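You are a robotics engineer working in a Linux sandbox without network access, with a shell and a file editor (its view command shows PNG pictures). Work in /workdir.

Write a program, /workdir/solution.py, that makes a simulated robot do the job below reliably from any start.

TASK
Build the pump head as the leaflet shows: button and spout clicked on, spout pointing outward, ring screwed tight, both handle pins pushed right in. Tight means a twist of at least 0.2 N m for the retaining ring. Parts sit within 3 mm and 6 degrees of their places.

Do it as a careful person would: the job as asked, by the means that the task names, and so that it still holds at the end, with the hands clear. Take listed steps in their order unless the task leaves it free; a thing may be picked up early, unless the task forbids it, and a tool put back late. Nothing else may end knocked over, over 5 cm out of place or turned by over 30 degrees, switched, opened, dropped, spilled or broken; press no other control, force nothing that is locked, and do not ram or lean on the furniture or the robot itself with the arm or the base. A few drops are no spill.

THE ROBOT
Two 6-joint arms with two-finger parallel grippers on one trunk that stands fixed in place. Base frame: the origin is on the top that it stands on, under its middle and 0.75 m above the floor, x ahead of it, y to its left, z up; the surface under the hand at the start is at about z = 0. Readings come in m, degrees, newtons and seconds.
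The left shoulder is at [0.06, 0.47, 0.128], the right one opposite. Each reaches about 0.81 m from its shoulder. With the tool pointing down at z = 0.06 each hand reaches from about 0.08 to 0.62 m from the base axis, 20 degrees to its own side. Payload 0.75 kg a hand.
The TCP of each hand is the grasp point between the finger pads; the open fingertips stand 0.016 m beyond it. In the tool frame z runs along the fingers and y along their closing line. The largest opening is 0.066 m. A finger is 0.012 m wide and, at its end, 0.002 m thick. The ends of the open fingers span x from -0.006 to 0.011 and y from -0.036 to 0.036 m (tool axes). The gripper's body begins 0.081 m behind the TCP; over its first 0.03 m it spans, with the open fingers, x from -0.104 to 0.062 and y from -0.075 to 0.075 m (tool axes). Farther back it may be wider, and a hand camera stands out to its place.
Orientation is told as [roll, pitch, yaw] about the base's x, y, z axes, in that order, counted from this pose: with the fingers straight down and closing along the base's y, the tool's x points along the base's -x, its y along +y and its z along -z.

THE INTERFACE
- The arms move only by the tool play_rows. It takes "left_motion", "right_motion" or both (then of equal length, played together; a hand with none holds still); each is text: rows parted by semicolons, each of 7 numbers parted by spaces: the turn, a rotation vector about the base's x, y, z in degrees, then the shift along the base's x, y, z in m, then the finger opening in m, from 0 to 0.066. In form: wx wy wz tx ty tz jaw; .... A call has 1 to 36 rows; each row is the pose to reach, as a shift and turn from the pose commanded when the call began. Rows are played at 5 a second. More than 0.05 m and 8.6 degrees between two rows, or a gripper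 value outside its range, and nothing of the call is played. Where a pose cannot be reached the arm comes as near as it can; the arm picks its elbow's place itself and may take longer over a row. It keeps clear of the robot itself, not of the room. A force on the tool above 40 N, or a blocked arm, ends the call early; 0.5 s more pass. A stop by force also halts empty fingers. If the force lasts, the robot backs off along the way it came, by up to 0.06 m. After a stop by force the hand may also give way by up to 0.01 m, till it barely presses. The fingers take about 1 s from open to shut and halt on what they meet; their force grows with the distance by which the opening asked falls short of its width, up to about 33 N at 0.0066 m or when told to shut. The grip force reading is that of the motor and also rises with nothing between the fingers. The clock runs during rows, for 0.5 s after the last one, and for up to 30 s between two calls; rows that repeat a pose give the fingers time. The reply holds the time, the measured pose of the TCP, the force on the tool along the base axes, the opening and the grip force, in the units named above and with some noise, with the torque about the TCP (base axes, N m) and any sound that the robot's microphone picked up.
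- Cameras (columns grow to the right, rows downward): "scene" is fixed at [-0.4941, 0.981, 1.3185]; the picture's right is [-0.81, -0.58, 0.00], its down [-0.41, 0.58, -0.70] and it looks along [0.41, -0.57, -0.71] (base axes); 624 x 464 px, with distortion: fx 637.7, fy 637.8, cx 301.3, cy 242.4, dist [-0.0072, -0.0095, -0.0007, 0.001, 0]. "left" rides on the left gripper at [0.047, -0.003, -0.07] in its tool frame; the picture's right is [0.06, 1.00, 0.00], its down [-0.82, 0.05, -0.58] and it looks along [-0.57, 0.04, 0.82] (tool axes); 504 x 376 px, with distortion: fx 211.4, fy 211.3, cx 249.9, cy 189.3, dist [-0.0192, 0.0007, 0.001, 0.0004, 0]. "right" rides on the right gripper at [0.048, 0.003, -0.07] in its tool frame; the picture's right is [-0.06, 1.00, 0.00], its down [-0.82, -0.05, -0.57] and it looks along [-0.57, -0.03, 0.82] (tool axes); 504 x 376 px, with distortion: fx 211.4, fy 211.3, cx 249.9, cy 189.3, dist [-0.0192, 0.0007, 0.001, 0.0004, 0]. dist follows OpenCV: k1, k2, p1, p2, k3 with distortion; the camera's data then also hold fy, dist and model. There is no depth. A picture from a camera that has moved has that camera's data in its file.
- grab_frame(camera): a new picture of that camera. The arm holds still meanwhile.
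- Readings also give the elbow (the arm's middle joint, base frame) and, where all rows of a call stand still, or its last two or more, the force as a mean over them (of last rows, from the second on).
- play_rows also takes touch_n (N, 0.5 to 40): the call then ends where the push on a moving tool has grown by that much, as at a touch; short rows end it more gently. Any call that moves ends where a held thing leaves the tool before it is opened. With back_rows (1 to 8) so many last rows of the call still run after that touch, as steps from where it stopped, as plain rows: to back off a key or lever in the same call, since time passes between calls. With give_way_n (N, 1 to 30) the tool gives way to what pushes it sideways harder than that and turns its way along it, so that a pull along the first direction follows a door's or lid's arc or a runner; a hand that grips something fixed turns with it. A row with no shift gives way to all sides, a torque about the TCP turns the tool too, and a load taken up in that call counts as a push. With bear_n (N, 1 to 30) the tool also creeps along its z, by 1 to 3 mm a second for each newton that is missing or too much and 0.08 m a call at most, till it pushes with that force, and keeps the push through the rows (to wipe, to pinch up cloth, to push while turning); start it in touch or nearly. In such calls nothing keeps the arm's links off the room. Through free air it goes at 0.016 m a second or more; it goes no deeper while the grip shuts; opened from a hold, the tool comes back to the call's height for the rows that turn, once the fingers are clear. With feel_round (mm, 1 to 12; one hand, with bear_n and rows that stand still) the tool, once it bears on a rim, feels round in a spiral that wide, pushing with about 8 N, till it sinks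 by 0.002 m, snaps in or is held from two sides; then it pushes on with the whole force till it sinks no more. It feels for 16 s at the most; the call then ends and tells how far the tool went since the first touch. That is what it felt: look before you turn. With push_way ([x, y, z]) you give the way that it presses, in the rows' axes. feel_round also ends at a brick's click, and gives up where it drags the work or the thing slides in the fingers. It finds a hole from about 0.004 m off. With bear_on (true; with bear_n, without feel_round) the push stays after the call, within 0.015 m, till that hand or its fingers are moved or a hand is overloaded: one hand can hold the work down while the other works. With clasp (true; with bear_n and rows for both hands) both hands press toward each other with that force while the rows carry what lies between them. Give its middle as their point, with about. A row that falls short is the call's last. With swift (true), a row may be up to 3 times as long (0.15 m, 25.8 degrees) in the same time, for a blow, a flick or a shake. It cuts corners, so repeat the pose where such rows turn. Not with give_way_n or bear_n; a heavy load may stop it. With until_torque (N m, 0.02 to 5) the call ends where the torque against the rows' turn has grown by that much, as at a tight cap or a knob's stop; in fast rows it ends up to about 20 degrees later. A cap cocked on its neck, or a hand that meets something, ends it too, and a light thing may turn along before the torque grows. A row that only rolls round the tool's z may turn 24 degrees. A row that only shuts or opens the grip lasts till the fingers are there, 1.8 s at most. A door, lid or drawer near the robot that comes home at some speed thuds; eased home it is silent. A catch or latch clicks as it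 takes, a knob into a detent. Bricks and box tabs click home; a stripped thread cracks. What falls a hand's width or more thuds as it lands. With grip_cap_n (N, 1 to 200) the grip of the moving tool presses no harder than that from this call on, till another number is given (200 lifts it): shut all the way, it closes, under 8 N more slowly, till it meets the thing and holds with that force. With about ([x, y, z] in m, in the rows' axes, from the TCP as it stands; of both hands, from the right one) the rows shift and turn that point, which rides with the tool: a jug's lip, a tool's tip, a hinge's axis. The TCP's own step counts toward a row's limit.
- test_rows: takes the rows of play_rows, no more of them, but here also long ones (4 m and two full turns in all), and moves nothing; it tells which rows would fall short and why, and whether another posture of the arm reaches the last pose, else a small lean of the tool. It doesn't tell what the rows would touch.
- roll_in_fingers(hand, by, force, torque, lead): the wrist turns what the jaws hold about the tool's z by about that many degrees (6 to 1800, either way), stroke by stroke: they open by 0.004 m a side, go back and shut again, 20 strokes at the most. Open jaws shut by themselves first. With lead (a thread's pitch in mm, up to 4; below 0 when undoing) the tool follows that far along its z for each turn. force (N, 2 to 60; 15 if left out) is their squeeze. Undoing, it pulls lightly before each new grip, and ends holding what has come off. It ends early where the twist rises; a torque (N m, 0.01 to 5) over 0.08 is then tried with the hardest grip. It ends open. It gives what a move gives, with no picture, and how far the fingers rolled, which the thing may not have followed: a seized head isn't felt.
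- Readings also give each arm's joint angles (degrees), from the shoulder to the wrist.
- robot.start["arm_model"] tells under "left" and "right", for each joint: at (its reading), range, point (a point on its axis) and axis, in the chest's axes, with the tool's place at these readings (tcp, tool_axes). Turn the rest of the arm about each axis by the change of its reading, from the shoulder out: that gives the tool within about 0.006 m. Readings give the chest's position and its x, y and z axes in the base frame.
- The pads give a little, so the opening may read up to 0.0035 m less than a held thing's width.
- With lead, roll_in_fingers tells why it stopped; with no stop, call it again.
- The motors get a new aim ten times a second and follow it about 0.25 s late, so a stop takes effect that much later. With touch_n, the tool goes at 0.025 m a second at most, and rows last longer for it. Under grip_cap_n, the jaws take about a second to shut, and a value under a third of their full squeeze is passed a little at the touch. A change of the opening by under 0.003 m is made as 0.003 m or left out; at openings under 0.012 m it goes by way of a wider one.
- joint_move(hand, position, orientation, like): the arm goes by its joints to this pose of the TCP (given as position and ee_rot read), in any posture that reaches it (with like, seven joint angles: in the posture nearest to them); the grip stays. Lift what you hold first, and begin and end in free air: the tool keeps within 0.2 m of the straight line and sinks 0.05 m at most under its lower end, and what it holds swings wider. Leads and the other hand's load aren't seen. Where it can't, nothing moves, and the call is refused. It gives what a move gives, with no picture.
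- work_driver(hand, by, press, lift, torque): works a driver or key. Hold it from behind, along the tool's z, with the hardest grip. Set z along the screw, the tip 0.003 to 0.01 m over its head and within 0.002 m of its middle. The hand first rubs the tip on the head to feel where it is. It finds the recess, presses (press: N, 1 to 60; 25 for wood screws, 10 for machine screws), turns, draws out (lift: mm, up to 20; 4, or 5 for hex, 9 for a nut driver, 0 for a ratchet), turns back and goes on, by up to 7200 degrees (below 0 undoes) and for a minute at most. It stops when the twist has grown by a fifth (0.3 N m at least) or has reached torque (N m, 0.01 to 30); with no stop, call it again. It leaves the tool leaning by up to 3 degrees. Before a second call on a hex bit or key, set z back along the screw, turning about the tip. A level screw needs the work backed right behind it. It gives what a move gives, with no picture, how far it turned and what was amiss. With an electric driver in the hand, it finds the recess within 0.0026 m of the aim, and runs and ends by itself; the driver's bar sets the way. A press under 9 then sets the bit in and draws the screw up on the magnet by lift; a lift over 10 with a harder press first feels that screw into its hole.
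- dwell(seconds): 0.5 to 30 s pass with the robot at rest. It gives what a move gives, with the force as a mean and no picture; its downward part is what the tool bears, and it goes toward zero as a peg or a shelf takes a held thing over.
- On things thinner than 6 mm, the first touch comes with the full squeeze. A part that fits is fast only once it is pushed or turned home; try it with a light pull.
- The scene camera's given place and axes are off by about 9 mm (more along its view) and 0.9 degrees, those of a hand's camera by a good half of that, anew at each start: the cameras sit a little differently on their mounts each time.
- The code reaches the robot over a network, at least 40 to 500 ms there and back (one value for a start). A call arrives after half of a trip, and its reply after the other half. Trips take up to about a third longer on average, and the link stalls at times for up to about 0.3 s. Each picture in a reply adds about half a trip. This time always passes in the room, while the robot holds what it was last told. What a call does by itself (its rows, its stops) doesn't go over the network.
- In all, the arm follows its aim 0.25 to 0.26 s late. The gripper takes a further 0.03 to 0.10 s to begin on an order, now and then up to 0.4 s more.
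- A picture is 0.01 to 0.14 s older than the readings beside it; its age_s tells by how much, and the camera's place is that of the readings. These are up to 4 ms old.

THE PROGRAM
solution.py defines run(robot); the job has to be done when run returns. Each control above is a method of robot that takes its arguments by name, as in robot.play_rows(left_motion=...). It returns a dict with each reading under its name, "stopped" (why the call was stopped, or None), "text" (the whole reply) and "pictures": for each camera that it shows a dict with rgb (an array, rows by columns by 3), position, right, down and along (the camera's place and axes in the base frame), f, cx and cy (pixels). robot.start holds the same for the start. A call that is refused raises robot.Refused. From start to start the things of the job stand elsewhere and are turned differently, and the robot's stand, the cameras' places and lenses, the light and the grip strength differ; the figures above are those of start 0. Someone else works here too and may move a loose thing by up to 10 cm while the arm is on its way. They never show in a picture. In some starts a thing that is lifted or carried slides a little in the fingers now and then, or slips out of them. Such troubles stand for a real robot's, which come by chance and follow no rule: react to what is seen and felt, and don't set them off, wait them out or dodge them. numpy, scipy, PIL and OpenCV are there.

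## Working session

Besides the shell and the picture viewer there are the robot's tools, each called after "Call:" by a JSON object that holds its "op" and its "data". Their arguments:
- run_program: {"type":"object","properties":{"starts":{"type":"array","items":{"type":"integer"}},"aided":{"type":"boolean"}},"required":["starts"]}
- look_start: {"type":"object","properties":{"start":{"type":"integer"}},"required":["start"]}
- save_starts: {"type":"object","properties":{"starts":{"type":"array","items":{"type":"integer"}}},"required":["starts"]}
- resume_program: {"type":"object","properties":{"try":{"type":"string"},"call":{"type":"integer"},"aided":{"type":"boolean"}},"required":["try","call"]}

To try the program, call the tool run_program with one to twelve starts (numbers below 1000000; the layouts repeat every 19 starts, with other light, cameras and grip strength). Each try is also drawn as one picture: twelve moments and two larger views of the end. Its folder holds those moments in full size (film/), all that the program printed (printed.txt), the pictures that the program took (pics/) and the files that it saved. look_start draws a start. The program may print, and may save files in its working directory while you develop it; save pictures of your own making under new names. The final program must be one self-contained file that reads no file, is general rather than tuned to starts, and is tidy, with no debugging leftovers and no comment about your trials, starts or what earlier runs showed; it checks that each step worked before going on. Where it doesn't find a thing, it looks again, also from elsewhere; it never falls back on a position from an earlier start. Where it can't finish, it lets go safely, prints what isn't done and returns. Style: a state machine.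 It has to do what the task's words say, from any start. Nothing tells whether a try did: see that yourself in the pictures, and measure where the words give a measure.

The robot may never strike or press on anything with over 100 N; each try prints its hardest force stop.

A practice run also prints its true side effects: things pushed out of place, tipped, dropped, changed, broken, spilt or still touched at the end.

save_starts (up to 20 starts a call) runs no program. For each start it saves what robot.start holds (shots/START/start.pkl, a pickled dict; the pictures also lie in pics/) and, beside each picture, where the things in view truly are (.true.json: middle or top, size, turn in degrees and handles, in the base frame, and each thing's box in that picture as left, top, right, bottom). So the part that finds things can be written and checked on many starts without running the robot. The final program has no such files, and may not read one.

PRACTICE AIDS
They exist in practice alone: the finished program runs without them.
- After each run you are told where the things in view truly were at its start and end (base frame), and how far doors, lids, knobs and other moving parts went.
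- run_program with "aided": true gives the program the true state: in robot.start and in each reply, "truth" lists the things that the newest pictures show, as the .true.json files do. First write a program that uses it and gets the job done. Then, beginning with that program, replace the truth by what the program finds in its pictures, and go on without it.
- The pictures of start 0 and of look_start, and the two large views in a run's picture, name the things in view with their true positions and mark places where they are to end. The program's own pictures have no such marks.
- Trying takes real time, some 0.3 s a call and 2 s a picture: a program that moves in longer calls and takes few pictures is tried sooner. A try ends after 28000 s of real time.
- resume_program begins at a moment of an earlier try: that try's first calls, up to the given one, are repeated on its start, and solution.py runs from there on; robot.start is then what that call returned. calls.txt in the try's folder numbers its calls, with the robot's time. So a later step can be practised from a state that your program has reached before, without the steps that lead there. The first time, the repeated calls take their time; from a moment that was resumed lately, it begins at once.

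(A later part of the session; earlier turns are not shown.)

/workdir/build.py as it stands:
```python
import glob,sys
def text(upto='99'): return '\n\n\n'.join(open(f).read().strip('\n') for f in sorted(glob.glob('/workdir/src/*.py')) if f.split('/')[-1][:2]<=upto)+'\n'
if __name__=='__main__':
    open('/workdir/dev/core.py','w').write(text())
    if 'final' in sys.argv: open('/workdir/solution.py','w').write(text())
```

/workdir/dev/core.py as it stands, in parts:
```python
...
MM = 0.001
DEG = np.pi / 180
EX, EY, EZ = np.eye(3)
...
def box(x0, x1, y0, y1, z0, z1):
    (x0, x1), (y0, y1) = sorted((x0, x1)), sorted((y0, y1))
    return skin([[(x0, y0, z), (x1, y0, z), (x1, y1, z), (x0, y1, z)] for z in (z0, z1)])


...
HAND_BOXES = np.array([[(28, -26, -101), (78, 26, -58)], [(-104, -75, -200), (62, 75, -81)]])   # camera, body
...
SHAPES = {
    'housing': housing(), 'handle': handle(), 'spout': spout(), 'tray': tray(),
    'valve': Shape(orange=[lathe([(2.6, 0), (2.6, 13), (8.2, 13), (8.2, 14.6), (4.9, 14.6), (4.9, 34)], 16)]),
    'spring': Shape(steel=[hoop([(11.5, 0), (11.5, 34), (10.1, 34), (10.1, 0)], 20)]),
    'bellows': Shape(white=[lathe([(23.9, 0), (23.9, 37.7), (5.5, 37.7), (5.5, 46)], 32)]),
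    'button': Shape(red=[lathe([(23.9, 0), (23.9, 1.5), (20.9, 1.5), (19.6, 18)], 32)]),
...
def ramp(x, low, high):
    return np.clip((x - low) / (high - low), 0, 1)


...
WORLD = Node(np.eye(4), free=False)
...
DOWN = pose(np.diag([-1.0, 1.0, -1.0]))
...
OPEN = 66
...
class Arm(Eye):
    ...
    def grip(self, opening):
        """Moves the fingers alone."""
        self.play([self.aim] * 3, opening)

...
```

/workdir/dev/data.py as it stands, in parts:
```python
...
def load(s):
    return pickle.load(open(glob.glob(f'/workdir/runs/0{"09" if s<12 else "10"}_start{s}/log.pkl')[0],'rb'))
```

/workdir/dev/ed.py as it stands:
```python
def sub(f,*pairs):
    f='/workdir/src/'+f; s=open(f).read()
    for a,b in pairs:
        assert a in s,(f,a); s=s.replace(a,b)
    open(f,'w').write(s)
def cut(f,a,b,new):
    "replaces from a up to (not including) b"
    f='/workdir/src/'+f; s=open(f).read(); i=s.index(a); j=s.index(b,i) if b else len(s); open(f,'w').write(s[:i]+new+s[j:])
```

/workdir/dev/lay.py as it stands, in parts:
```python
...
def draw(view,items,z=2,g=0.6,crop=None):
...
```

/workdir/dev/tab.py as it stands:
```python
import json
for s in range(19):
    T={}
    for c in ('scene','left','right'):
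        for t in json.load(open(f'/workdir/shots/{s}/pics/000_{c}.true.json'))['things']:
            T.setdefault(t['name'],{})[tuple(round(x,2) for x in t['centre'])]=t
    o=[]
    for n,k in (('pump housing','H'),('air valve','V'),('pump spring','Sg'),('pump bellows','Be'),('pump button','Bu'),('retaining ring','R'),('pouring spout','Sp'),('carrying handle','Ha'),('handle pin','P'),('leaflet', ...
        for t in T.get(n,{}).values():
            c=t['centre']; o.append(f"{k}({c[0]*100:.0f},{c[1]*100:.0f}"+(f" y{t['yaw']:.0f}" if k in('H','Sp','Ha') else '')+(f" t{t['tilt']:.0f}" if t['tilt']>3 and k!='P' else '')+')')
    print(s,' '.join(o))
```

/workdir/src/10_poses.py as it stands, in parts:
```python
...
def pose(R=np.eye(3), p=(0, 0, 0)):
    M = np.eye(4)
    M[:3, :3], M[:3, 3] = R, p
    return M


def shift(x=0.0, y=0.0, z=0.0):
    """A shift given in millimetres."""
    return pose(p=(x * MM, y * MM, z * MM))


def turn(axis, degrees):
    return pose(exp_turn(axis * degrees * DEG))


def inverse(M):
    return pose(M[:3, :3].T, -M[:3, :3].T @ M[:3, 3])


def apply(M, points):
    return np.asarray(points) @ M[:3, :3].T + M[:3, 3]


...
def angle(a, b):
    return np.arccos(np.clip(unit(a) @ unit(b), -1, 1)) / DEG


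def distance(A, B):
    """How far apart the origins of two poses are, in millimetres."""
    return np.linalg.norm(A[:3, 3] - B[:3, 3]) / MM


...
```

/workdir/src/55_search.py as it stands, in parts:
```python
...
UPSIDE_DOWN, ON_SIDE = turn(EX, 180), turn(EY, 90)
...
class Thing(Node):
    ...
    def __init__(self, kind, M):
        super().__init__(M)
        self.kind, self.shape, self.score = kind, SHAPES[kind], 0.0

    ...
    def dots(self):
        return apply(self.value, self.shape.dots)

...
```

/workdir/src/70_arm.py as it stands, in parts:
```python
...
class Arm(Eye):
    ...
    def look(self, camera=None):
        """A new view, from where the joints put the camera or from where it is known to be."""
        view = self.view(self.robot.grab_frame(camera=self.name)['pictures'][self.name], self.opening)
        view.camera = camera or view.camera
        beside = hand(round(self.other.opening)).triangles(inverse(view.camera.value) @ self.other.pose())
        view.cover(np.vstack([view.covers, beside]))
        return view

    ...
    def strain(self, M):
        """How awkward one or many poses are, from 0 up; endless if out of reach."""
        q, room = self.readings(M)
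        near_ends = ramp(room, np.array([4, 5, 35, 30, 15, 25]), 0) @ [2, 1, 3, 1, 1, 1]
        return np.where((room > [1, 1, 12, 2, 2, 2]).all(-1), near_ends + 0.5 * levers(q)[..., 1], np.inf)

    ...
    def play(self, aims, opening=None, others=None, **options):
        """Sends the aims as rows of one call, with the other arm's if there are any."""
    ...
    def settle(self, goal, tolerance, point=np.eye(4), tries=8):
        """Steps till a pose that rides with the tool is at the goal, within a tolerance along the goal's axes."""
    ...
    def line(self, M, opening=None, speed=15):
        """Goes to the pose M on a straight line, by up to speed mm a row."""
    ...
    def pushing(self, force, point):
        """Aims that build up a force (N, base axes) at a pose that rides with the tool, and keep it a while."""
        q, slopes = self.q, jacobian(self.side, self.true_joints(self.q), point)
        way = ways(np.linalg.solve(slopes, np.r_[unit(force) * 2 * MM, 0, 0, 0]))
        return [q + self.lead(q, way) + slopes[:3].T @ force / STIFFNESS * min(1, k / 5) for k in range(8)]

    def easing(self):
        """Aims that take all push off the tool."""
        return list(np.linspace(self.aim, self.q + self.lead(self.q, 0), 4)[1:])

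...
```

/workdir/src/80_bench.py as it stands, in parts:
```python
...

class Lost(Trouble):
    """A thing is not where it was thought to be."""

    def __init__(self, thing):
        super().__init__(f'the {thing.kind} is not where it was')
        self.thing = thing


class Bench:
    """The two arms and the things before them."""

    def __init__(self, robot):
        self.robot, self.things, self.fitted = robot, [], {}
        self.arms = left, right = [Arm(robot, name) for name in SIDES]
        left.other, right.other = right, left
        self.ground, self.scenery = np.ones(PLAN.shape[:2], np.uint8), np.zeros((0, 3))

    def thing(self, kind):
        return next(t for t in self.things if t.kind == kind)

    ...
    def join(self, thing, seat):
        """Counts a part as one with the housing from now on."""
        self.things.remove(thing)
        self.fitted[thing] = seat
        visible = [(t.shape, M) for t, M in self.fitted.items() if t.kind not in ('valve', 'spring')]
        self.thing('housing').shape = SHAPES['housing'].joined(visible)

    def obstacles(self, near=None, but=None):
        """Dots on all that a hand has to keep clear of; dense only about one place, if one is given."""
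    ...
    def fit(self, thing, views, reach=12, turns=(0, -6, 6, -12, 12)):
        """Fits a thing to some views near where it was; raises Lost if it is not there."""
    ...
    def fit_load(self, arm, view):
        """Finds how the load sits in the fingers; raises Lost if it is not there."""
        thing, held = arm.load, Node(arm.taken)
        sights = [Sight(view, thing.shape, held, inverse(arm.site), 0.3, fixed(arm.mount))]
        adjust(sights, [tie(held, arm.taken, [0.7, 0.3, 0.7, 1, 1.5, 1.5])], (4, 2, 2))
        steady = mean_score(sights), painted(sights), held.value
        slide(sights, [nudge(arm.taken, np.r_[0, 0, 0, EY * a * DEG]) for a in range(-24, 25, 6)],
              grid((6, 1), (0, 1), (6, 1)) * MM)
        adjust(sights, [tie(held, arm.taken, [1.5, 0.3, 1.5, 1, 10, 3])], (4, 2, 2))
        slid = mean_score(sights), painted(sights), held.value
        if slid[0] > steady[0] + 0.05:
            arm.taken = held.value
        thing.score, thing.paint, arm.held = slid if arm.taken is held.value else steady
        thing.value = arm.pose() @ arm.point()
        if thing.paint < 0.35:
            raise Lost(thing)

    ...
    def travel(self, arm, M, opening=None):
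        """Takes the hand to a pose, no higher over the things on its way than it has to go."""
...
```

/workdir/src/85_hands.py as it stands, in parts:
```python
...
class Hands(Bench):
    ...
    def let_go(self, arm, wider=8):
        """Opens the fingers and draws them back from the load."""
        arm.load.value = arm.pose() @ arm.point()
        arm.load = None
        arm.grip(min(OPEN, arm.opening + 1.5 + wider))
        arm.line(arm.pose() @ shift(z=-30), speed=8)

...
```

View /workdir/start0/pics/000_scene.png

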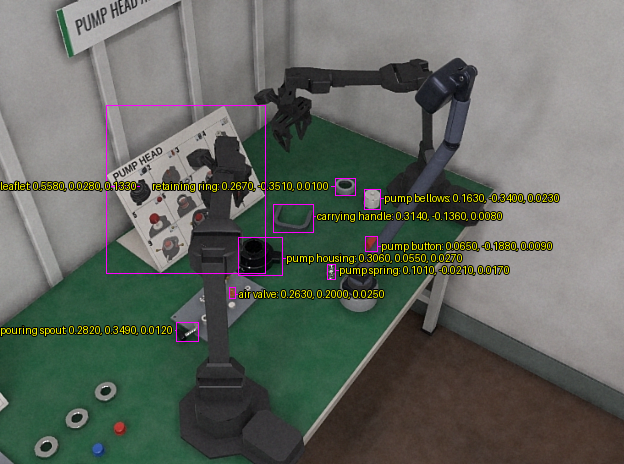

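```bash
cd /workdir; ls v | head -50; ls runs | tail -20; ls runs/030_start4 runs/030_start4/film; python3 dev/tab.py; cat dev/lay.py dev/d3.py dev/mm.py 2>/dev/null; ls dev
```

```text
a.png
b.png
c.png
scenes0.png
scenes1.png
scenes2.png
scenes3.png
scenes4.png
019_start1
019_start2
019_start4
019_start8
020_start8
021_start8
022_start2
022_start3
022_start4
022_start8
023_start4
024_start4
025_start4
026_start4
027_start4
028_start4
029_start4
030_start4
031_start4
032_start4
runs/030_start4:
above.png
calls.pkl
calls.txt
film
film.png
in1.png
in15.png
in21.png
in5.png
in9.png
marks.txt
offered.png
pics
printed.txt
solution.py
state_handle.pkl
state_pin_in.pkl
state_pin_offered.pkl

runs/030_start4/film:
00_548s.png
01_548s.png
02_580s.png
03_580s.png
04_613s.png
05_613s.png
06_647s.png
07_647s.png
08_683s.png
09_683s.png
10_691s.png
11_691s.png
0 H(31,6 y120) V(26,20) Sg(10,-2) Be(16,-34) Bu(6,-19) R(27,-35) Sp(28,35 y70 t90) Ha(31,-14 y21) P(32,25) P(32,17) L(56,3)
1 H(36,3 y8) V(46,14) Sg(47,19) Be(18,-30) Bu(16,-18) R(26,-14) Sp(29,33 y-24 t90) Ha(38,-14 y86) P(37,30) P(37,22) L(62,1)
2 H(27,2 y107) V(45,-1) Sg(40,-0) Be(45,-10) Bu(12,-8) R(30,-36) Sp(32,36 y-5 t90) Ha(33,-18 y-87) P(37,25) P(37,17) L(61,4)
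3 H(17,6 y122) V(34,2) Sg(37,26) Be(25,-10) Bu(9,-8) R(12,-28) Sp(22,35 y-101 t4) Ha(38,-25 y-139) P(27,30) P(27,22) L(53,6)
4 H(25,2 y-162) V(45,15) Sg(44,26) Be(19,-28) Bu(15,-15) R(29,-30) Sp(22,32 y3 t90) Ha(38,-19 y180) P(37,25) P(37,17) L(61,-3)
5 H(29,2 y-88) V(31,20) Sg(46,12) Be(9,-6) Bu(29,-12) R(29,-25) Sp(32,39 y41 t80) Ha(44,-14 y-163) P(37,30) P(37,22) L(61,16)
6 H(38,4 y-5) V(11,11) Sg(30,28) Be(16,2) Bu(13,-14) R(45,-37) Sp(30,35 y119 t88) Ha(38,-20 y-15) P(37,25) P(37,17) L(60,1)
7 H(10,-15 y111) V(38,-18) Sg(15,8) Be(31,-49) Bu(30,-31) R(22,-47) Sp(33,14 y39 t81) Ha(42,-29 y85) P(37,5) P(37,-3) L(62,75)
8 H(17,-1 y-75) V(32,-12) Sg(27,9) Be(35,2) Bu(25,-16) R(21,-31) Sp(18,28 y151 t90) Ha(36,-32 y34) P(27,25) P(27,17) L(52,3)
9 H(18,-6 y-173) V(36,-1) Sg(13,5) Be(1,-11) Bu(4,29) R(18,30) Sp(22,-31 y-91 t90) Ha(8,17 y-117) P(8,-30) P(8,-22)
10 H(19,5 y-115) V(39,9) Sg(32,8) Be(35,-8) Bu(18,-14) R(26,-36) Sp(25,35 y-90) Ha(45,-25 y-111) P(32,30) P(32,22) L(56,16)
11 H(27,8 y-8) V(41,16) Sg(42,26) Be(29,-10) Bu(15,-2) R(11,-22) Sp(16,33 y-130 t90) Ha(37,-23 y5) P(32,30) P(32,22) L(56,2)
12 H(21,3 y-138) Be(41,12) Bu(23,-27) R(34,-30) Sp(34,37 y-72 t90) Ha(46,-22 y78) P(37,30) P(37,22) L(62,9)
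13 H(8,-15 y137) V(16,2) Sg(31,-8) Be(33,-50) Bu(33,-38) R(16,-34) Sp(24,23 y-34 t90) Ha(30,-20 y-116) P(32,10) P(32,2) L(57,80) L(57,-14)
14 H(31,3 y53) V(31,-12) Sg(43,0) Be(11,-8) Bu(16,-28) R(19,-39) Sp(20,28 y-158 t90) Ha(34,-25 y-61) P(37,25) P(37,17) L(62,5)
15 H(34,3 y-40) V(36,16 t73) Sg(8,15) Be(14,3) Bu(14,-16) R(24,-38) Sp(22,29 y-104 t92) Ha(30,-17 y-165) P(32,25) P(32,17) L(56,2)
16 H(21,4 y77) V(32,20) Sg(36,7) Be(43,5) Bu(23,-10) R(18,-32) Sp(30,38 y-68 t90) Ha(41,-6 y-100) P(37,25) P(37,17) L(61,8)
17 H(20,10 y-134) V(45,10) Sg(39,3) Be(11,-17) Bu(22,-9) R(20,-20) Sp(24,34 y-32 t90) Ha(38,-13 y-172) P(32,30) P(32,22) L(58,4)
18 H(40,8 y130) V(12,24) Sg(22,13) Be(22,-2) Bu(33,-14) R(15,-14) Sp(30,35 y-90) Ha(45,-12 y-90) P(37,30) P(37,22) L(62,8)
"Loads a layout's recorded pictures as views, with the true poses of the parts."
from core import *; from data import load; from mont import *
import pickle
np.set_printoptions(precision=2,suppress=True,linewidth=200)
def start(s): return pickle.load(open(f'/workdir/shots/{s}/start.pkl','rb'))
def views_of(s,close=True):
    st=start(s); eyes={h:Eye(h,st) for h in SIDES}; V=[]
    for e in load(s):
        if e['kind']!='pic' or not close and not (e['name']=='start' or e['name'].startswith('survey')): continue
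        v=eyes[e['hand']].view(e['pic'],e['read'][e['hand']+'_gripper_width']/MM); v.name=e['hand'][0]+' '+e['name']; v.truth=e['truth'] or []; V.append(v)
    for h,eye in eyes.items(): eye.sc=eye.find_mount([v for v in V if v.eye is eye][:4])
    return eyes,V
def truth_of(s):
    import json
    out={}
    for t in json.load(open(f'/workdir/shots/{s}/pics/000_scene.true.json'))['things']: out.setdefault(t['name'],[]).append(t)
    return out
def draw(view,items,z=2,g=0.6,crop=None):
    im=cv2.resize((255*(view.rgb[:,:,::-1]/255.)**g).astype(np.uint8),None,fx=z,fy=z,interpolation=cv2.INTER_CUBIC)
    C=inverse(view.camera.value); items=[(s,C@M) for s,M in items]; tr=[s.triangles(M) for s,M in items]
    for i,(s,M) in enumerate(items):
        e,t,c=view.outline(s,M,tr[:i]+tr[i+1:],max(1.2,5/z))
        if not len(e): continue
        uv=(view.project(apply(M,s.on_edges(e,t)[0]))+0.5)*z-0.5
        for p,cc in zip(uv,c): cv2.circle(im,(int(round(p[0]*8)),int(round(p[1]*8))),6,(0,0,255) if cc else (0,255,255),-1,cv2.LINE_AA,3)
    if crop is not None:
        P,n=crop; c=(view.project(apply(C,P))+0.5)*z-0.5; im=cv2.getRectSubPix(im,(n,n),(float(round(c[0])),float(round(c[1]))))
    return im
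import models
NAMED={'air valve':'valve','pump spring':'spring','pump bellows':'bellows','pump button':'button','retaining ring':'ring'}
def true_parts(s,truth=None):
    "name -> pose, as far as the truth tells"
    T={}
    if truth is None:
        for c in ('scene','left','right'):
            import json
            for t in json.load(open(f'/workdir/shots/{s}/pics/000_{c}.true.json'))['things']:
                if not any(np.allclose(t['centre'],u['centre'],atol=0.003) for u in T.get(t['name'],[])): T.setdefault(t['name'],[]).append(t)
    else:
        for t in truth: T.setdefault(t['name'],[]).append(t)
    P={}
    for n,k in NAMED.items():
        for t in T.get(n,[]):
            if t['tilt']<3: P[k]=pose(p=t['centre'][:2]+[max(t['foot_top_z'][0],0)])
    for t in T.get('pump housing',[]): P['housing']=pose(p=t['centre'][:2]+[0])@turn(EZ,t['yaw']-90)@shift(-0.4)
    for t in T.get('carrying handle',[]): P['handle']=pose(p=t['centre'][:2]+[0])@turn(EZ,t['yaw']-90)@shift(33)
    pins=sorted(T.get('handle pin',[]),key=lambda t:t['centre'][1])
    for i,t in enumerate(pins): P[f'pin{i}']=pose(p=t['centre'])@turn(EX,90)@shift(z=-17.5)
    if len(pins)==2 and s!=9: P['tray']=pose(p=[pins[0]['centre'][0]-0.035,pins[0]['centre'][1]+0.064,0])
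    return P,T
from lined import *
from multiprocessing import Pool
def one(s):
    eyes,V=lined(s); P,T=truths(s); t0=time.time(); out=[f'{s:2d}']
    ground=(layers(V,[8],[],[0])[0,...,0]>0.5).astype(np.uint8); allowed=np.ones_like(ground); things=[]
    for k in ['tray','housing','handle','ring','button','bellows',0,'valve','pin','pin','spout','spring']:
        if not k:
            out.append('BA %.2f'%bundle(V,things,(6,4,3)))
            continue
        th=find(k,V,things,allowed)
        tr=[M for n,M in P.items() if n.rstrip('01')==k]; c=SHAPES[k].centre
        good=lambda M:any(np.linalg.norm(apply(M,c)-apply(N,c))<0.014 and ((M[:3,2]@N[:3,2]>0.9 or k in('spring','pin') and M[:3,2]@N[:3,2]<-0.9 and (k!='pin' or s==9)) and (k in ROUND or M[:3,0]@N[:3,0]>0.95)) for N in tr)
        bad=[x for x in find.last if not good(x.value)]; f=lambda x:'%d/%d'%(100*x.score,100*x.notes[1])
        out.append(k[:4]+(' ' if good(th.value) else ' XX' if tr else ' ??')+f(th)+(' '+f(bad[0]) if bad and bad[0] is not th else ''))
        things.append(th)
        if k=='tray':
            ground|=footprint(th)
            allowed=cv2.erode(open_ground(V,things),disc(0.01))
    out.append('BA %.2f %ds'%(bundle(V,things,(3,2)),time.time()-t0))
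    np.save(f'/tmp/ground{s}.npy',layers(V,[8],[],[0])[0,...,0]*0.5+0.5*open_ground(V,things))
    pickle.dump(([(t.kind,t.value) for t in things],[v.camera.value for v in V]),open(f'ba/found{s}.pkl','wb'))
    print('|'.join(out),flush=True)
with Pool(2) as p: p.map(one,list(map(int,sys.argv[1:])) or range(19),1)
"montage: mm.py out cols [crop x0,y0,x1,y1|-] scale files..."
import sys; from mont import *
out,cols,crop,z=sys.argv[1],int(sys.argv[2]),sys.argv[3],float(sys.argv[4]); ims=[]
for f in sys.argv[5:]:
    im=cv2.imread(f)
    if crop!='-':
        x0,y0,x1,y1=[float(x) for x in crop.split(',')]; H,W=im.shape[:2]; im=im[int(y0*H):int(y1*H),int(x0*W):int(x1*W)]
    ims.append(cv2.resize(im,None,fx=z,fy=z,interpolation=cv2.INTER_AREA if z<1 else cv2.INTER_CUBIC))
cv2.imwrite(f'/workdir/v/{out}.png',montage(ims,cols,[f.split('runs/')[-1] for f in sys.argv[5:]]))
__pycache__
ba
cal.py
core.py
cover.py
crops.py
cu.py
d1.py
d2.py
d3.py
d4.py
d5.py
d6.py
data.py
dims.pkl
dims.py
e1.py
ed.py
exp.py
fing0.py
fing1.py
fric.npy
fric.py
fric0.py
fric2.py
fric3.py
fric4.py
fric5.py
h3.py
h4.py
hand.py
hous.pkl
hous1.py
hous2.py
k1.py
k2.py
k3.py
k4.py
k5.py
kin.py
lay.py
lined.py
m1.py
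m2.py
mm.py
models.py
mont.py
rob.py
s1.py
s2.py
s3.py
s4.py
s5.py
s6.py
s7.py
spy.py
t1.py
t2.py
t3.py
t4.py
t5.py
t6.py
t7.py
tab.py
tray0.py
vis.py
```

```bash
cd /workdir/runs; cat 025_start4/solution.py; echo; cat 025_start4/printed.txt | tail -30; echo ------; cat 030_start4/solution.py; cat 030_start4/printed.txt | tail -20; echo -----; cat 029_start4/solution.py; tail -12 029_start4/printed.txt
```

```text
import sys; sys.path.insert(0,'/workdir/dev')
from exp import *
def run(robot):
    robot=Spy(robot); b=restore(robot,f'024_start{here()}','ring_turned'); h=b.thing('housing')
    arm=[a for a in b.arms if a.load][0]; th=arm.load
    arm.rest(); h.value=pose(p=(arm.pose()@arm.point())[:3,3]*[1,1,0])@turn(EZ,-39); arm.load=None; b.seats[th]=shift(z=49)
    for stroke in range(2):
        arm.grip(66); q=arm.q.copy(); q[5]=150*DEG*arm.side; arm.swing(q); v=arm.look(); b.fit(h,[v],6,range(-40,41,5)); snap(b,v,f's{stroke}',3)
        M=pose(p=apply(h.value,[0,0,0.062]))@turn(EZ,heading(-arm.pose()[:3,0]))@DOWN
        print(h.score,arm.settle(M,[.5,.5,1,.5,.5,10])); arm.grip(0); print(arm.opening,rel(robot,'retaining'))
        F=15; r=arm.press(-F*EZ,np.eye(4)); aim=arm.aim.copy(); z0=arm.pose()[2,3]
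        for k in range(10):
            aims=[aim-np.r_[0,0,0,0,0,a*DEG*arm.side] for a in (6,12,18,24,30,30)]; aim=aims[-1]
            r=arm.play(aims); v=arm.look()
            print(k,'z %.1f lag %.2f'%((arm.pose()[2,3]-z0)/MM,(aim-arm.q)[5]/DEG),arm.force,arm.torque,sounds(r),true(robot,'retaining')[0][1:],true(robot,'housing')[0][:2])
            if abs(arm.torque[2])>0.9: break
        arm.rest()
        if abs(arm.torque[2])>0.9: break
    arm.grip(66); arm.line(shift(z=40)@arm.pose()); v=arm.look(); b.fit(h,[v],10,range(-180,180,5)); snap(b,v,'end',3); save(b,'ring')

0.43525730395522094 0.8813723831984164
59.4 ([0.0, 0.0], 0, [0.049, 0.068])
0 z 0.1 lag 1.81 [-0.1 -1.7 17.6] [-0.1  -0.34  0.39] [] (-90.0, 0, [0.049, 0.068]) ([0.241, -0.01, 0.027], 55.0)
1 z 0.0 lag 1.85 [ 2.7  1.5 21.5] [-0.37 -0.05  0.43] [] (-120.0, 0, [0.049, 0.068]) ([0.243, -0.012, 0.027], 25.0)
2 z -0.1 lag 1.86 [ 4.3  1.9 23.1] [-0.47  0.45  0.41] [] (-150.0, 0, [0.049, 0.068]) ([0.243, -0.013, 0.027], -5.0)
3 z 0.1 lag 1.64 [ 1.3 -1.6 20.3] [0.05 0.38 0.36] [] (180.0, 0, [0.049, 0.068]) ([0.242, -0.013, 0.027], -35.0)
4 z 0.1 lag 1.33 [-1.2 -8.2 18.2] [0.15 0.12 0.34] [] (150.0, 0, [0.049, 0.068]) ([0.24, -0.013, 0.027], -65.0)
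5 z -0.1 lag 1.44 [ 0.1 -4.1 18.7] [ 0.03 -0.01  0.39] [] (120.0, 0, [0.049, 0.068]) ([0.239, -0.012, 0.027], -93.0)
6 z 0.1 lag 1.70 [ 0.  -0.1 20. ] [-0.06  0.04  0.42] [] (90.0, 0, [0.049, 0.068]) ([0.238, -0.011, 0.027], -123.0)
7 z 0.1 lag 1.61 [-0.2 -1.5 18.9] [ 0.12 -0.14  0.38] [] (60.0, 0, [0.049, 0.068]) ([0.237, -0.01, 0.027], -153.0)
8 z -0.0 lag 1.65 [ 0.7  2.7 19.7] [ 0.09 -0.18  0.37] [] (30.0, 0, [0.049, 0.068]) ([0.237, -0.009, 0.027], 177.0)
9 z -0.0 lag 1.91 [-0.8  2.5 21.1] [-0.11 -0.22  0.41] [] (0.0, 0, [0.049, 0.068]) ([0.238, -0.009, 0.027], 148.0)
0.3575140245926948 0.7246794833680961
60.0 ([0.0, 0.0], 0, [0.049, 0.068])
0 z 0.1 lag 1.69 [ 2.9  5.3 22. ] [-0.43  0.03  0.42] [] (-28.0, 0, [0.049, 0.068]) ([0.238, -0.011, 0.027], 124.0)
1 z 0.1 lag 1.63 [ 1.6 -0.5 18.5] [-0.11 -0.14  0.46] [] (-58.0, 0, [0.049, 0.068]) ([0.24, -0.013, 0.027], 94.0)
2 z 0.0 lag 1.64 [ 2.2 -4.5 22.9] [-0.37  0.52  0.37] [] (-88.0, 0, [0.049, 0.068]) ([0.24, -0.014, 0.027], 64.0)
3 z 0.4 lag 1.96 [ 1.1  0.  22.5] [-0.4   0.27  0.44] [] (-118.0, 0, [0.049, 0.068]) ([0.238, -0.014, 0.027], 35.0)
4 z -0.0 lag 1.86 [-0.4 -5.1 19.1] [0.01 0.19 0.42] [] (-148.0, 0, [0.049, 0.068]) ([0.238, -0.013, 0.027], 5.0)
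5 z 0.2 lag 1.95 [ 0.8  2.6 23.2] [-0.23  0.23  0.42] [] (-178.0, 0, [0.049, 0.068]) ([0.234, -0.011, 0.027], -25.0)
6 z 0.2 lag 1.89 [ 0.3  1.  21.4] [0.03 0.02 0.44] [] (152.0, 0, [0.049, 0.068]) ([0.234, -0.011, 0.027], -55.0)
7 z 0.2 lag 1.84 [-3.3 -3.1 17.2] [ 0.21 -0.21  0.39] [] (122.0, 0, [0.049, 0.068]) ([0.233, -0.011, 0.027], -85.0)
8 z 0.3 lag 1.54 [-2.2 -2.1 18.9] [ 0.4  -0.14  0.32] [] (92.0, 0, [0.049, 0.068]) ([0.233, -0.01, 0.027], -115.0)
9 z 0.3 lag 1.56 [-0.6 -0.7 18.1] [ 0.15 -0.21  0.34] [] (62.0, 0, [0.049, 0.068]) ([0.234, -0.01, 0.027], -145.0)
------
import sys; sys.path.insert(0,'/workdir/dev')
from exp import *
def run(robot):
    robot=Spy(robot); b=restore(robot,f'029_start{here()}','handle_offered'); h=b.thing('housing'); arm=[a for a in b.arms if a.load][0]; th=arm.load
    for x,z in ((-4,33),(-4,28.5),(2.5,28)):
        arm.line(h.value@shift(x,0,z)@inverse(arm.point()),speed=3); v=b.watch(arm,3); print(x,z,b.off(arm,np.eye(4)),np.array(b.scores),true(robot,'housing')[0][:2],true(robot,'carrying'))
    b.let_go(arm); b.join(th,shift(z=27.7)); save(b,'handle')
    th=b.thing('pin'); s=-1; seat=shift(0,s*30,35.3)@turn(EX,-s*90)
    T=[t for t in b.takings(th) if t[2].held[0,2]>0.8 and t[2].held[2,2]<-0.3]
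    cost,arm,grip,goal=b.plan(th,[h.value@seat@shift(z=5)@turn(EZ,a) for a in SPINS],T); seat=inverse(h.value)@goal@shift(z=-5)
    print(cost,arm.name,grip.held[:3,2],(goal@grip.tool)[:3,2])
    b.take(arm,th,grip); print(arm.opening,th.score,gap(arm.held,grip.held)/UNITS); b.post(arm,seat@shift(z=27)); print(heading(h.value[:3,0]),h.score,true(robot,'housing'))
    b.travel(arm,h.value@seat@shift(z=42)@inverse(arm.point())); b.agree(arm); snap(b,b.watch(arm),'above',2); print(b.off(arm,seat),np.array(b.scores))
    arm.line(h.value@seat@shift(z=28)@inverse(arm.point()),speed=5); n=robot.n
    b.offer(arm,seat@shift(z=27),[.4,.4,1,1,1,10]); print('  calls',robot.n-n,'off',b.off(arm,seat),np.array(b.scores),true(robot,'pin')); snap(b,b.watch(arm),'offered',3); b.seat=seat; save(b,'pin_offered')
    for z in (21,15,9,5,1):
        arm.line(h.value@seat@shift(z=z)@inverse(arm.point()),speed=2); s=sounds(robot.last); v=b.watch(arm,4); print(z,b.off(arm,seat),np.array(b.scores),arm.force,s,true(robot,'housing')[0][:2],true(robot,'handle pin')[0]); snap(b,v,f'in{z}',3)
    save(b,'pin_in')
-4 33 [-4.52  0.32 31.08  0.11  0.43 -0.08] [0.47 0.46 0.58 0.56] ([0.234, -0.011, 0.027], -145.0) [([0.255, -0.042, 0.039], -145.0, 1, [0.031, 0.047])]
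-4 28.5 [-4.57  0.38 28.33  0.6   0.26  0.35] [0.46 0.47 0.57 0.47] ([0.233, -0.011, 0.027], -145.0) [([0.254, -0.042, 0.036], -145.0, 1, [0.028, 0.044])]
2.5 28 [ 0.18 -0.37 27.81 -1.21  0.26  0.06] [0.47 0.48 0.55 0.51] ([0.233, -0.01, 0.027], -145.0) [([0.251, -0.037, 0.036], -145.0, 1, [0.028, 0.044])]
5.410813645967055 left [ 0.91  0.   -0.42] [-0.35 -0.24 -0.91]
11.6 0.31201684593315815 [ 0.48  0.    0.52 -0.03  0.14 -0.18]
123.82285920805225 0.5137962477706212 [([0.233, -0.01, 0.027], -145.0, 0, [0.0, 0.054])]
[-1.08  0.51 43.03 -0.08 -0.1   0.01] [0.54 0.5  0.32 0.42]
  calls 4 off [ 0.21  0.17 27.81  0.65 -0.28  0.19] [0.51 0.51 0.34 0.42] [([0.294, 0.032, 0.035], -155.0, 91, [0.029, 0.042]), ([0.366, 0.171, 0.016], 93.0, 91, [0.01, 0.023])]
21 [ 0.75 -0.75 20.64 -0.5  -0.37 -0.22] [0.57 0.51 0.41 0.43] [ 3.2 -2.6  0.9] [] ([0.233, -0.01, 0.027], -145.0) ([0.289, 0.028, 0.035], 54.0, 90, [0.029, 0.041])
15 [ 0.05 -0.17 15.1  -0.77  0.74  0.14] [0.56 0.53 0.44 0.43] [ 2.4 -1.5 -1. ] [] ([0.233, -0.01, 0.027], -145.0) ([0.284, 0.024, 0.036], 152.0, 90, [0.029, 0.042])
9 [0.16 0.33 9.49 0.28 0.92 0.11] [0.47 0.51 0.42 0.47] [ 1.  -0.7 -0.6] [] ([0.233, -0.011, 0.027], -146.0) ([0.28, 0.02, 0.036], -166.0, 91, [0.029, 0.043])
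5 [ 0.81 -1.06  6.26 -1.14 -0.17  0.15] [0.5  0.49 0.57 0.57] [ 2.6 -2.8 -1.2] [] ([0.232, -0.011, 0.027], -146.0) ([0.277, 0.018, 0.035], -178.0, 91, [0.029, 0.042])
1 [ 0.66  0.02  2.63  0.7  -0.43  0.12] [0.5  0.49 0.44 0.36] [-1.4  1.4 -1.4] [] ([0.231, -0.012, 0.027], -146.0) ([0.273, 0.016, 0.036], -159.0, 92, [0.029, 0.043])
-----
import sys; sys.path.insert(0,'/workdir/dev')
from exp import *
def run(robot):
    robot=Spy(robot); b=restore(robot,f'025_start{here()}','ring'); h=b.thing('housing'); print(heading(h.value[:3,0]))
    h.value=h.spun(125-heading(h.value[:3,0]))
    th=b.thing('handle')
    cost,arm,grip,goal=b.plan(th,[h.value@shift(z=26)],[t for t in b.takings(th) if abs(t[2].held[2,2])>.999])
    b.take(arm,th,grip); b.post(arm,shift(-4,0,47)); print(heading(h.value[:3,0]),h.score,true(robot,'housing'))
    b.travel(arm,h.value@shift(-4,0,78)@inverse(arm.point())); b.agree(arm); snap(b,b.watch(arm),'above',2); print(b.off(arm,np.eye(4)),np.array(b.scores))
    arm.line(h.value@shift(-4,0,49)@inverse(arm.point()),speed=6); n=robot.n
    b.offer(arm,shift(-4,0,47),[1,.4,1,.6,.6,.5]); print('  calls',robot.n-n,'off',b.off(arm,np.eye(4)),np.array(b.scores),true(robot,'carrying')); snap(b,b.watch(arm),'offered',2); save(b,'handle_offered')
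    for x,z in ((-4,41),(-4,33),(-4,27),(0,26),(3,26)):
        arm.line(h.value@shift(x,0,z)@inverse(arm.point()),speed=3); v=b.watch(arm,3); print(x,z,b.off(arm,np.eye(4)),np.array(b.scores),arm.force,true(robot,'housing')[0][:2],true(robot,'carrying'))
    snap(b,v,'in',2); b.let_go(arm); v=arm.other.look(b.lookout); b.fit(h,[v],3); b.fit(th,[v],3); snap(b,v,'done',3); print(gap(inverse(h.value)@th.value,np.eye(4))/UNITS,true(robot,'housing'),true(robot,'carrying')); save(b,'handle')
3 26 [ 0.59  0.22 29.29  1.6  -0.55  0.13] [0.49 0.49 0.53 0.56] [-0.9 -5.1 -1.3] ([0.233, -0.01, 0.027], -146.0) [([0.252, -0.038, 0.037], -146.0, 1, [0.028, 0.045])]
Traceback (most recent call last):
  File "solution.py", line 14, in run
    snap(b,v,'in',2); b.let_go(arm); v=arm.other.look(b.lookout); b.fit(h,[v],3); b.fit(th,[v],3); snap(b,v,'done',3); print(gap(inverse(h.value)@th.value,np.eye(4))/UNITS,true(robot,'housing'),true(robot,'carrying')); save(b,'handle')
                                                                                  ~~~~~^^^^^^^^^^
  File "/workdir/dev/core.py", line 1279, in fit
    raise Lost(thing)
core.Lost: the handle is not where it was
```

```bash
cd /workdir; cp -r src /tmp/src_before_adapt; cat > src/75_grips.py <<'EOF'
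# ---------------------------------------------------------------------------------------------- grips

PAD_X, TIP_Z = 2.5, 16                                       # the middle and the end of the pads in the tool's frame
SPINS = np.arange(0, 360, 15)
LEANS = [0, 10, -10, 20, -20]
PITCHES = LEANS + [s * a for a in (30, 45, 60, 75, 90, 110, 135, 160) for s in (1, -1)] + [180]
ACROSS = [s * a for a in (90, 78, 65) for s in (1, -1)]


class Grip:
    """A way to take a part: the pads close on a site whose z is a cylinder's axis, and reach past it by a depth."""

    def __init__(self, site, width, depth, spin=0, pitch=0, pad=PAD_X):
        self.site, self.width = site @ turn(EZ, spin), width
        self.held = shift(pad, 0, TIP_Z - depth) @ inverse(turn(EY, pitch) @ DOWN)       # the site in the tool's frame
        self.tool = self.site @ inverse(self.held)                                       # the tool in the part's frame
        self.wide = min(OPEN, width + 12)


def grips(site, width, depth, pitches=LEANS, spins=SPINS):
    """Families of grips; those of one family differ only by a turn about the site's axis."""
    return [[Grip(site, width, depth, spin, pitch) for spin in spins] for pitch in pitches]


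def singly(families):
    return [[grip] for family in families for grip in family]


FITTING = {                                                  # grips with which a part can go to its place
    'housing': grips(shift(z=50), 53.6, 3.5),
    'pump': grips(shift(z=60), 59.8, 6),
    'valve': grips(shift(z=29), 9.8, 4, PITCHES[:7]),
    'spring': grips(shift(z=29), 23, 4, PITCHES[:9]),
    'bellows': grips(shift(z=42.5), 11, 3.3),
    'button': grips(shift(z=11), 40, 5),
    'ring': grips(shift(z=11), 59.8, 6),
    'spout': singly(grips(shift(z=27), 16.8, 5, spins=(0, 180))),
    'handle': singly(grips(shift(-69.9, 0, 8), 12.6, 4.5, spins=(90, 270))),
    'pin': grips(shift(z=31), 12.6, 4, ACROSS),
}
PASSING = {                                                  # grips that leave room for the other hand
    'valve': grips(shift(z=5), 5.2, 2.3, ACROSS),
    'spring': grips(shift(z=7), 23, 4, ACROSS),
    'bellows': grips(shift(z=14), 47.8, 5, ACROSS + [180, 160, -160]),
    'button': grips(shift(z=7), 41, 5, [180, 135, -135]),
    'ring': grips(shift(z=8), 59.8, 6, [180, 135, -135]),
    'spout': singly(grips(shift(26, 0, 26.8) @ ON_SIDE, 8.6, 3, (90, -90), np.arange(0, 360, 5))),
    'pin': grips(shift(z=31), 12.6, 4, [0]) + grips(shift(z=7), 4.4, 4, ACROSS + [180]),
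}


def box_gap(points, box):
    return np.maximum(box[0] - points, points - box[1]).max(1)


def box_corners(box):
    return np.array(list(itertools.product(*box.T)))


def clearance(M, dots, shut, opened, load=None, mat=0):
    """How many mm the hand at pose M, its fingers between two openings, keeps from the mat and from some dots."""
    boxes = [*HAND_BOXES] + ([] if load is None else [load])
    tips = box_corners(np.array([(-2, -opened / 2 - 2, TIP_Z), (8, opened / 2 + 2, TIP_Z)]))
    least = apply(M, np.vstack([tips, *map(box_corners, boxes)]) * MM)[:, 2].min() / MM - mat
    points = apply(inverse(M), dots) / MM
    x, y, back = points[:, 0], abs(points[:, 1]), TIP_Z - points[:, 2]
    fingers = np.max([-back, back - 97, 0.94 * (-2 - 0.36 * back - x), x - 8 - 0.2 * back,
                      0.92 * (y - opened / 2 - 2 - 0.43 * back), shut / 2 + 0.1 * back - y], 0)
    return min(gaps.min(initial=least) for gaps in [fingers] + [box_gap(points, box) for box in boxes])


def cramped(M, dots, grip, opened, mat=0):
    """The cost of the lack of room for a grip; endless if the hand would touch something."""
    room = clearance(M, dots, grip.width, opened, mat=mat)
    return 2 * ramp(room, 7, 0) ** 2 if room > 0.3 else np.inf
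EOF
python3 - <<'EOF'
import sys; sys.path.insert(0,'/workdir/dev')
from ed import *
cut('80_bench.py','class Lost(Trouble)','class Bench','')
sub('80_bench.py',('inverse(arm.site)','inverse(arm.grip.site)'))
sub('88_fitting.py',('inverse(arm.site)','inverse(arm.grip.site)'))
sub('85_hands.py',('arm.grip(','arm.fingers('))
sub('55_search.py',("self.kind, self.shape, self.score = kind, SHAPES[kind], 0.0","self.kind, self.shape, self.score, self.lost = kind, SHAPES[kind], 0.0, False"))
EOF
python3 build.py
cat > dev/exp.py <<'EOF'
"Dev only: checkpoints and reports for experiments."
import sys,time,io,os,glob; from core import *; from spy import *; import core
class P(pickle.Pickler):
    def persistent_id(s,o): return 'robot' if isinstance(o,Spy) else 'world' if o is WORLD else None
class U(pickle.Unpickler):
    def persistent_load(s,k): return s.robot if k=='robot' else WORLD
    def find_class(s,m,n): return TOP[0] if m=='core' and n in('Fitter','Watch','Hands','Bench','Job') else super().find_class(m,n)
TOP=[[c for c in vars(core).values() if isinstance(c,type) and issubclass(c,Bench)][-1]]
def save(b,tag):
    with open(f'state_{tag}.pkl','wb') as f: P(f).dump((b.robot.n,b))
    open("marks.txt","a").write(f"{tag} {b.robot.n}\n")
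def restore(robot,run,tag):
    u=U(open(f'/workdir/runs/{run}/state_{tag}.pkl','rb')); u.robot=robot; n,b=u.load()
    if robot: robot.n=n
    for t in b.things+list(b.fitted): t.shape=SHAPES[t.kind]; t.lost=getattr(t,'lost',False)
    if b.fitted:
        t=list(b.fitted)[-1]; b.things.append(t); b.join(t,b.fitted[t])
    for a in b.arms:
        if not hasattr(a,'clicks'):
            a.clicks=0; a.asked=0 if a.load else a.opening; a.grip=None
            if a.load: a.grip=Grip(a.site,a.opening+1.3,4)
    return b
def true(robot,name):
    return [(t['centre'],t['yaw'],t['tilt'],t['foot_top_z']) for t in robot.truth or [] if name in t['name']]
def snap(b,views,name,z=2):
    from lay import draw
    items=[(t.shape,t.value) for t in b.things]
    cv2.imwrite(f'{name}.png',np.hstack([draw(v,items,z) for v in (views if isinstance(views,(list,tuple)) else [views])]))
def rel(robot,name):
    a=true(robot,name); h=true(robot,'housing')
    return (((np.array(a[0][0][:2])-h[0][0][:2])/MM).round().tolist(), a[0][2], a[0][3]) if a and h else (a,h)
NAME=dict(valve='valve',spring='spring',bellows='bellows',button='pump button',ring='retaining',spout='spout',handle='carrying',pin='pin')
def sounds(r): return [l for l in r['text'].split('\n') if not l.startswith(('left_','right_','chest','clock','left joints','right joints'))]
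def here(): return os.getcwd().split('start')[-1]
EOF
cat > solution.py <<'EOF'
import sys; sys.path.insert(0,'/workdir/dev')
from exp import *
TIP_CORNERS = np.array([(x, y, 16) for x in (-1.9, 7.9) for y in (-2, 2)])
POSTURES=[turn(EZ,a)@turn(EY,l)@turn(EZ,s)@DOWN for a in range(0,360,15) for l in (0,15,30,40,50) for s in range(0,360,45)]
def fingertip(arm,at,n,dots):
    options=[]
    for R in POSTURES:
        if -R[:3,2]@n>0.48:
            w=np.exp(-TIP_CORNERS@R[:3,:3].T@n-np.max(-TIP_CORNERS@R[:3,:3].T@n)); tip=shift(*(w@TIP_CORNERS/w.sum()))
            M=pose(p=at)@R@inverse(tip); c=arm.strain(M)
            if c<99: options.append((c+(angle(R[:3,2],-n)/60)**2+(angle(R[:3,2],-EZ)/40)**2+abs(R[:3,1]@n),M,tip))
    for c,M,tip in sorted(options,key=lambda o:o[0]):
        if clearance(pose(p=n*5*MM)@M,dots,0,0)>2.5: return c,inverse(pose(p=at))@M,tip
def run(robot):
    robot=Spy(robot); b=restore(robot,f'030_start{here()}','pin_in'); h=b.thing('housing'); arm=[a for a in b.arms if a.load][0]; th=arm.load; seat=b.seat
    b.let_go(arm); b.join(th,seat@shift(z=2.6))
    def at(s,y): return apply(h.value,[0,s*y*MM,0.0353])
    sides={arm.other:(1,54),arm:(-1,67.6)}
    for a,(s,y) in sides.items():
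        c,R,a.tip=fingertip(a,at(s,y),s*h.value[:3,1],np.vstack([b.obstacles(at(s,y))]+[a.other.dots()]*(a is arm))); print(c,R[:3,2],R[:3,0],a.tip[:3,3]/MM)
        b.travel(a,pose(p=at(s,y+20))@R@shift(z=-15),40); v=a.look(); b.fit(h,[v],6,[0,-2,2]); snap(b,v,a.name,2); print(a.name,h.score,a.q/DEG)
        a.line(pose(p=at(s,y+6))@R,0); a.settle(pose(p=at(s,y+3))@R,[1,1,1,3,3,3]); a.goal=pose(p=at(s,y-0.5))@R
    for a in sides: a.line(a.goal,speed=2)
    save(b,'pinch')
    for F in (5,10,14,18,22,26):
        aims={a:a.pushing(-F*s*h.value[:3,1],a.tip) for a,(s,y) in sides.items()}
        arm.play(aims[arm],others=aims[arm.other]); r=robot.last
        d=distance(*[a.pose()@a.tip for a in sides]); f=[a.force for a in sides]
        arm.play(arm.easing(),others=arm.other.easing())
        v=arm.look(); p,H=true(robot,'handle pin'),true(robot,'housing')
        print(F,'%.1f'%d,*f,sounds(r),'rest %.1f'%distance(*[a.pose()@a.tip for a in sides]),p[:1],H[:1])
    for a,(s,y) in sides.items(): a.line(pose(p=s*h.value[:3,1]*0.01)@a.pose()@shift(0,0,-25),40); v=a.look(); b.fit(h,[v],8); snap(b,v,a.name+'_end',2)
    print(true(robot,'handle pin'),true(robot,'housing')); save(b,'pin1')
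EOF
cat runs/031_start4/printed.txt runs/032_start4/printed.txt | tail -20; cat runs/030_start4/marks.txt
```

```text
Traceback (most recent call last):
  File "solution.py", line 14, in run
    b.travel(a,at(s,y+22)@shift(z=-15),40); v=a.look(); b.fit(h,[v],6,[0,-2,2]); snap(b,v,a.name,2); print(a.name,h.score,a.q/DEG)
    ~~~~~~~~^^^^^^^^^^^^^^^^^^^^^^^^^^^^^^
  File "/workdir/dev/core.py", line 1310, in travel
    raise Trouble(f'the {arm.name} arm cannot reach there')
core.Trouble: the right arm cannot reach there
Traceback (most recent call last):
  File "solution.py", line 25, in run
    c,R,a.tip=fingertip(a,at(s,y),s*h.value[:3,1],np.vstack([b.obstacles(at(s,y))]+[a.other.dots()]*(a is arm))); print(c,R[:3,2],R[:3,0],a.tip[:3,3]/MM)
    ^^^^^^^^^
TypeError: cannot unpack non-iterable NoneType object
handle 336
pin_offered 370
pin_in 385
```

```bash
cd /workdir/runs; cat 024_start4/solution.py | tail -22; cat 024_start4/printed.txt | tail -30; echo; cat 023_start4/solution.py | tail -32; cat 023_start4/printed.txt | tail -30
```

```text
    kind='ring'; th=b.thing(kind); z=50
    T=[t for t in b.takings(th) if abs(t[2].held[2,2])>.999]
    cost,arm,grip,goal=b.plan(th,[h.value@shift(z=z)@turn(EZ,a) for a in SPINS],T)
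    b.take(arm,th,grip); print(kind,arm.name,'cost %.1f w %.1f sc %.2f'%(cost,arm.opening,th.score),gap(arm.held.value,grip.held)/UNITS)
    def q6(a):
        q=arm.joints(h.value@shift(z=z)@turn(EZ,a)@grip.tool); return 9 if q is None else abs(q[5]*arm.side-150*DEG)
    seat=turn(EZ,min(SPINS,key=q6))
    b.travel(arm,h.value@seat@shift(z=86)@inverse(arm.point())); v=b.watch(arm,25); snap(b,v,'above',3); print(arm.q/DEG)
    arm.line(h.value@seat@shift(z=63)@inverse(arm.point()),speed=6); n=robot.n
    b.offer(arm,seat@shift(z=62),[.5,.5,1,.6,.6,10]); print('  calls',robot.n-n,'off',b.off(arm,seat),rel(robot,NAME[kind]))
    save(b,kind+'_offered')
    for z in (58,55,52,49):
        arm.line(h.value@seat@shift(z=z)@inverse(arm.point()),speed=3); print(z,b.off(arm,seat),arm.force,sounds(robot.last))
    v=arm.look(); print(rel(robot,NAME[kind])); snap(b,v,'on',3); save(b,'ring_on')
    for k in range(10):
        P=arm.pose()@arm.point(); path=[arm.joints(P@turn(EZ,-a)@inverse(arm.point())) for a in (5,10,15,20,25,30,30)]
        if any(q is None for q in path): break
        J=jacobian(arm.side,arm.q,arm.point()); push=J[:3].T@(-6*EZ)/STIFFNESS
        w=np.array([0,0,0,0,0,np.sign(path[-1][5]-arm.q[5])])
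        r=arm.play([q+arm.lead(q,w)+push for q in path]); v=arm.look()
        print(k,b.off(arm,seat),arm.force,arm.torque,sounds(r),true(robot,'retaining')[0][1:],true(robot,'housing')[0][:2])
    save(b,'ring_turned')
ring right cost 2.9 w 59.7 sc 0.59 [-0.62  0.23 -0.18  0.18 -0.99 -0.04]
[  68.5    29.74   70.14    1.04   80.19 -154.87]
  calls 6 off [ 0.02  0.11 62.39 -0.2   0.24 -0.06] ([-2.0, -1.0], 0, [0.063, 0.082])
58 [ 0.04  1.23 58.35  0.01 -0.   -0.15] [-2.9 -7.6 -3.4] []
55 [-0.23 -0.88 54.26 -0.21  0.01  0.06] [ 1.4  4.5 -0.5] []
52 [ 0.08  0.62 51.86 -0.02  0.13  0.07] [-0.1 -1.  -2.9] []
49 [ 0.05  0.35 51.77 -0.16  0.09  0.08] [-1.5 -4.9 -0.4] []
([0.0, 0.0], 0, [0.052, 0.071])
0 [ -0.65   0.91  51.58  -0.16  -0.02 -29.52] [2.2 7.5 5.7] [-0.41  0.06  0.03] [] (-159.0, 0, [0.052, 0.071]) ([0.24, -0.003, 0.027], 84.0)
1 [ -2.05   2.14  51.62  -0.35  -0.02 -59.41] [ 0.4 -1.8  2. ] [0.01 0.   0.07] [] (171.0, 0, [0.052, 0.071]) ([0.241, -0.005, 0.027], 82.0)
2 [ -2.07   3.81  51.52  -0.41  -0.12 -89.4 ] [-2.4 -5.5 -1.4] [ 0.19 -0.08  0.03] [] (141.0, 1, [0.052, 0.071]) ([0.241, -0.006, 0.028], 78.0)
3 [  -2.36    5.48   51.2    -0.37   -0.28 -119.31] [-3.  -8.7 -1.8] [ 0.22 -0.08  0.05] [] (111.0, 1, [0.051, 0.071]) ([0.241, -0.008, 0.028], 66.0)
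4 [  -1.52    6.31   51.08   -0.5    -0.42 -148.71] [-0.3  0.   2. ] [0.14 0.06 0.07] [] (81.0, 1, [0.051, 0.071]) ([0.24, -0.009, 0.028], 55.0)
5 [  -1.4     6.53   50.47   -0.69   -0.46 -178.11] [0.3 1.8 1.7] [0.24 0.05 0.1 ] [] (52.0, 1, [0.051, 0.071]) ([0.24, -0.009, 0.027], 54.0)
6 [ -1.     6.68  49.64   0.44   0.37 152.39] [0.9 3.6 3.9] [0.25 0.04 0.09] [] (23.0, 0, [0.05, 0.07]) ([0.239, -0.009, 0.027], 53.0)
7 [ -0.29   6.59  49.32   0.38   0.11 123.2 ] [3.8 9.  6.9] [-0.01  0.02  0.12] [] (-7.0, 0, [0.05, 0.069]) ([0.238, -0.009, 0.027], 52.0)
8 [-0.42  6.37 48.92  0.54  0.18 93.81] [ 3.4 10.   7.3] [-0.14  0.05  0.11] [] (-36.0, 0, [0.05, 0.069]) ([0.238, -0.009, 0.027], 52.0)
9 [-0.53  6.17 48.73  0.31  0.21 63.91] [ 4.3 10.   8.7] [-0.31  0.29  0.1 ] [] (-66.0, 0, [0.049, 0.069]) ([0.238, -0.009, 0.027], 51.0)

import sys; sys.path.insert(0,'/workdir/dev')
from exp import *
def run(robot):
    robot=Spy(robot); b=restore(robot,f'022_start{here()}','bellows'); h=b.thing('housing')
    for t in b.seats:
        if t.kind!='valve': b.seats[t]=b.seats[t]@shift(z=6)
    kind='button'; th=b.thing(kind); z=58
    cost,arm,grip,goal=b.plan(th,[h.value@shift(z=z)@turn(EZ,a) for a in SPINS],b.takings(th)); seat=inverse(h.value)@goal@shift(z=-z)
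    b.take(arm,th,grip); print(kind,arm.name,'cost %.1f w %.1f sc %.2f'%(cost,arm.opening,th.score),gap(arm.held.value,grip.held)/UNITS)
    b.travel(arm,h.value@seat@shift(z=80)@inverse(arm.point())); v=b.watch(arm,25); snap(b,v,'above',3)
    arm.line(h.value@seat@shift(z=69)@inverse(arm.point()),speed=6); n=robot.n
    b.offer(arm,seat@shift(z=68.5),[.5,.5,1,1,1,10]); print('  calls',robot.n-n,'off',b.off(arm,seat),rel(robot,NAME[kind]))
    save(b,kind+'_offered')
    for z in (65,62,59,56):
        arm.line(h.value@seat@shift(z=z)@inverse(arm.point()),speed=3); print(z,b.off(arm,seat),arm.force,sounds(robot.last))
    v=arm.look(); print(rel(robot,NAME[kind]))
    for F in (8,16,24):
        r=arm.press(-F*EZ,arm.point()); print(F,b.off(arm,seat),arm.force,sounds(r))
    v=arm.look(); print(rel(robot,NAME[kind]),rel(robot,'bellows')); arm.rest(); b.let_go(arm); b.seats[th]=seat@shift(z=58)
    v=arm.look(); b.fit(h,[v]); snap(b,v,'done',3); print(rel(robot,NAME[kind]),rel(robot,'bellows')); save(b,'button')
button right cost 1.4 w 40.0 sc 0.57 [ 0.38  0.1   0.86 -0.23  0.03  0.02]
  calls 2 off [-0.03  0.13 68.13 -0.12 -0.21  0.18] ([0.0, 0.0], 0, [0.068, 0.086])
65 [-0.84  1.01 66.07 -0.04  0.08  0.2 ] [2.2 6.5 1.6] []
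62 [ 0.35  1.5  62.57  0.12 -0.08  0.22] [-2.4 -7.4 -4. ] []
59 [-0.17  0.16 59.39 -0.03  0.17  0.03] [1.5 4.9 0.7] []
56 [-1.01 -0.28 59.2  -0.28  0.36 -0.07] [2.8 5.8 6. ] []
([0.0, 1.0], 0, [0.059, 0.077])
8 [-0.58  0.03 57.9  -0.19  0.33 -0.06] [ 2.95  7.61 16.  ] ['heard: snap']
16 [-0.56  0.12 57.84 -0.3   0.67 -0.05] [ 0.92  2.95 19.88] []
24 [ 0.07 -0.1  54.64 -0.3   0.67  0.07] [ 2.29  7.34 25.31] []
([0.0, 0.0], 0, [0.058, 0.076]) ([0.0, 0.0], 0, [0.02, 0.066])
([0.0, 0.0], 0, [0.058, 0.076]) ([0.0, 0.0], 0, [0.02, 0.066])
```

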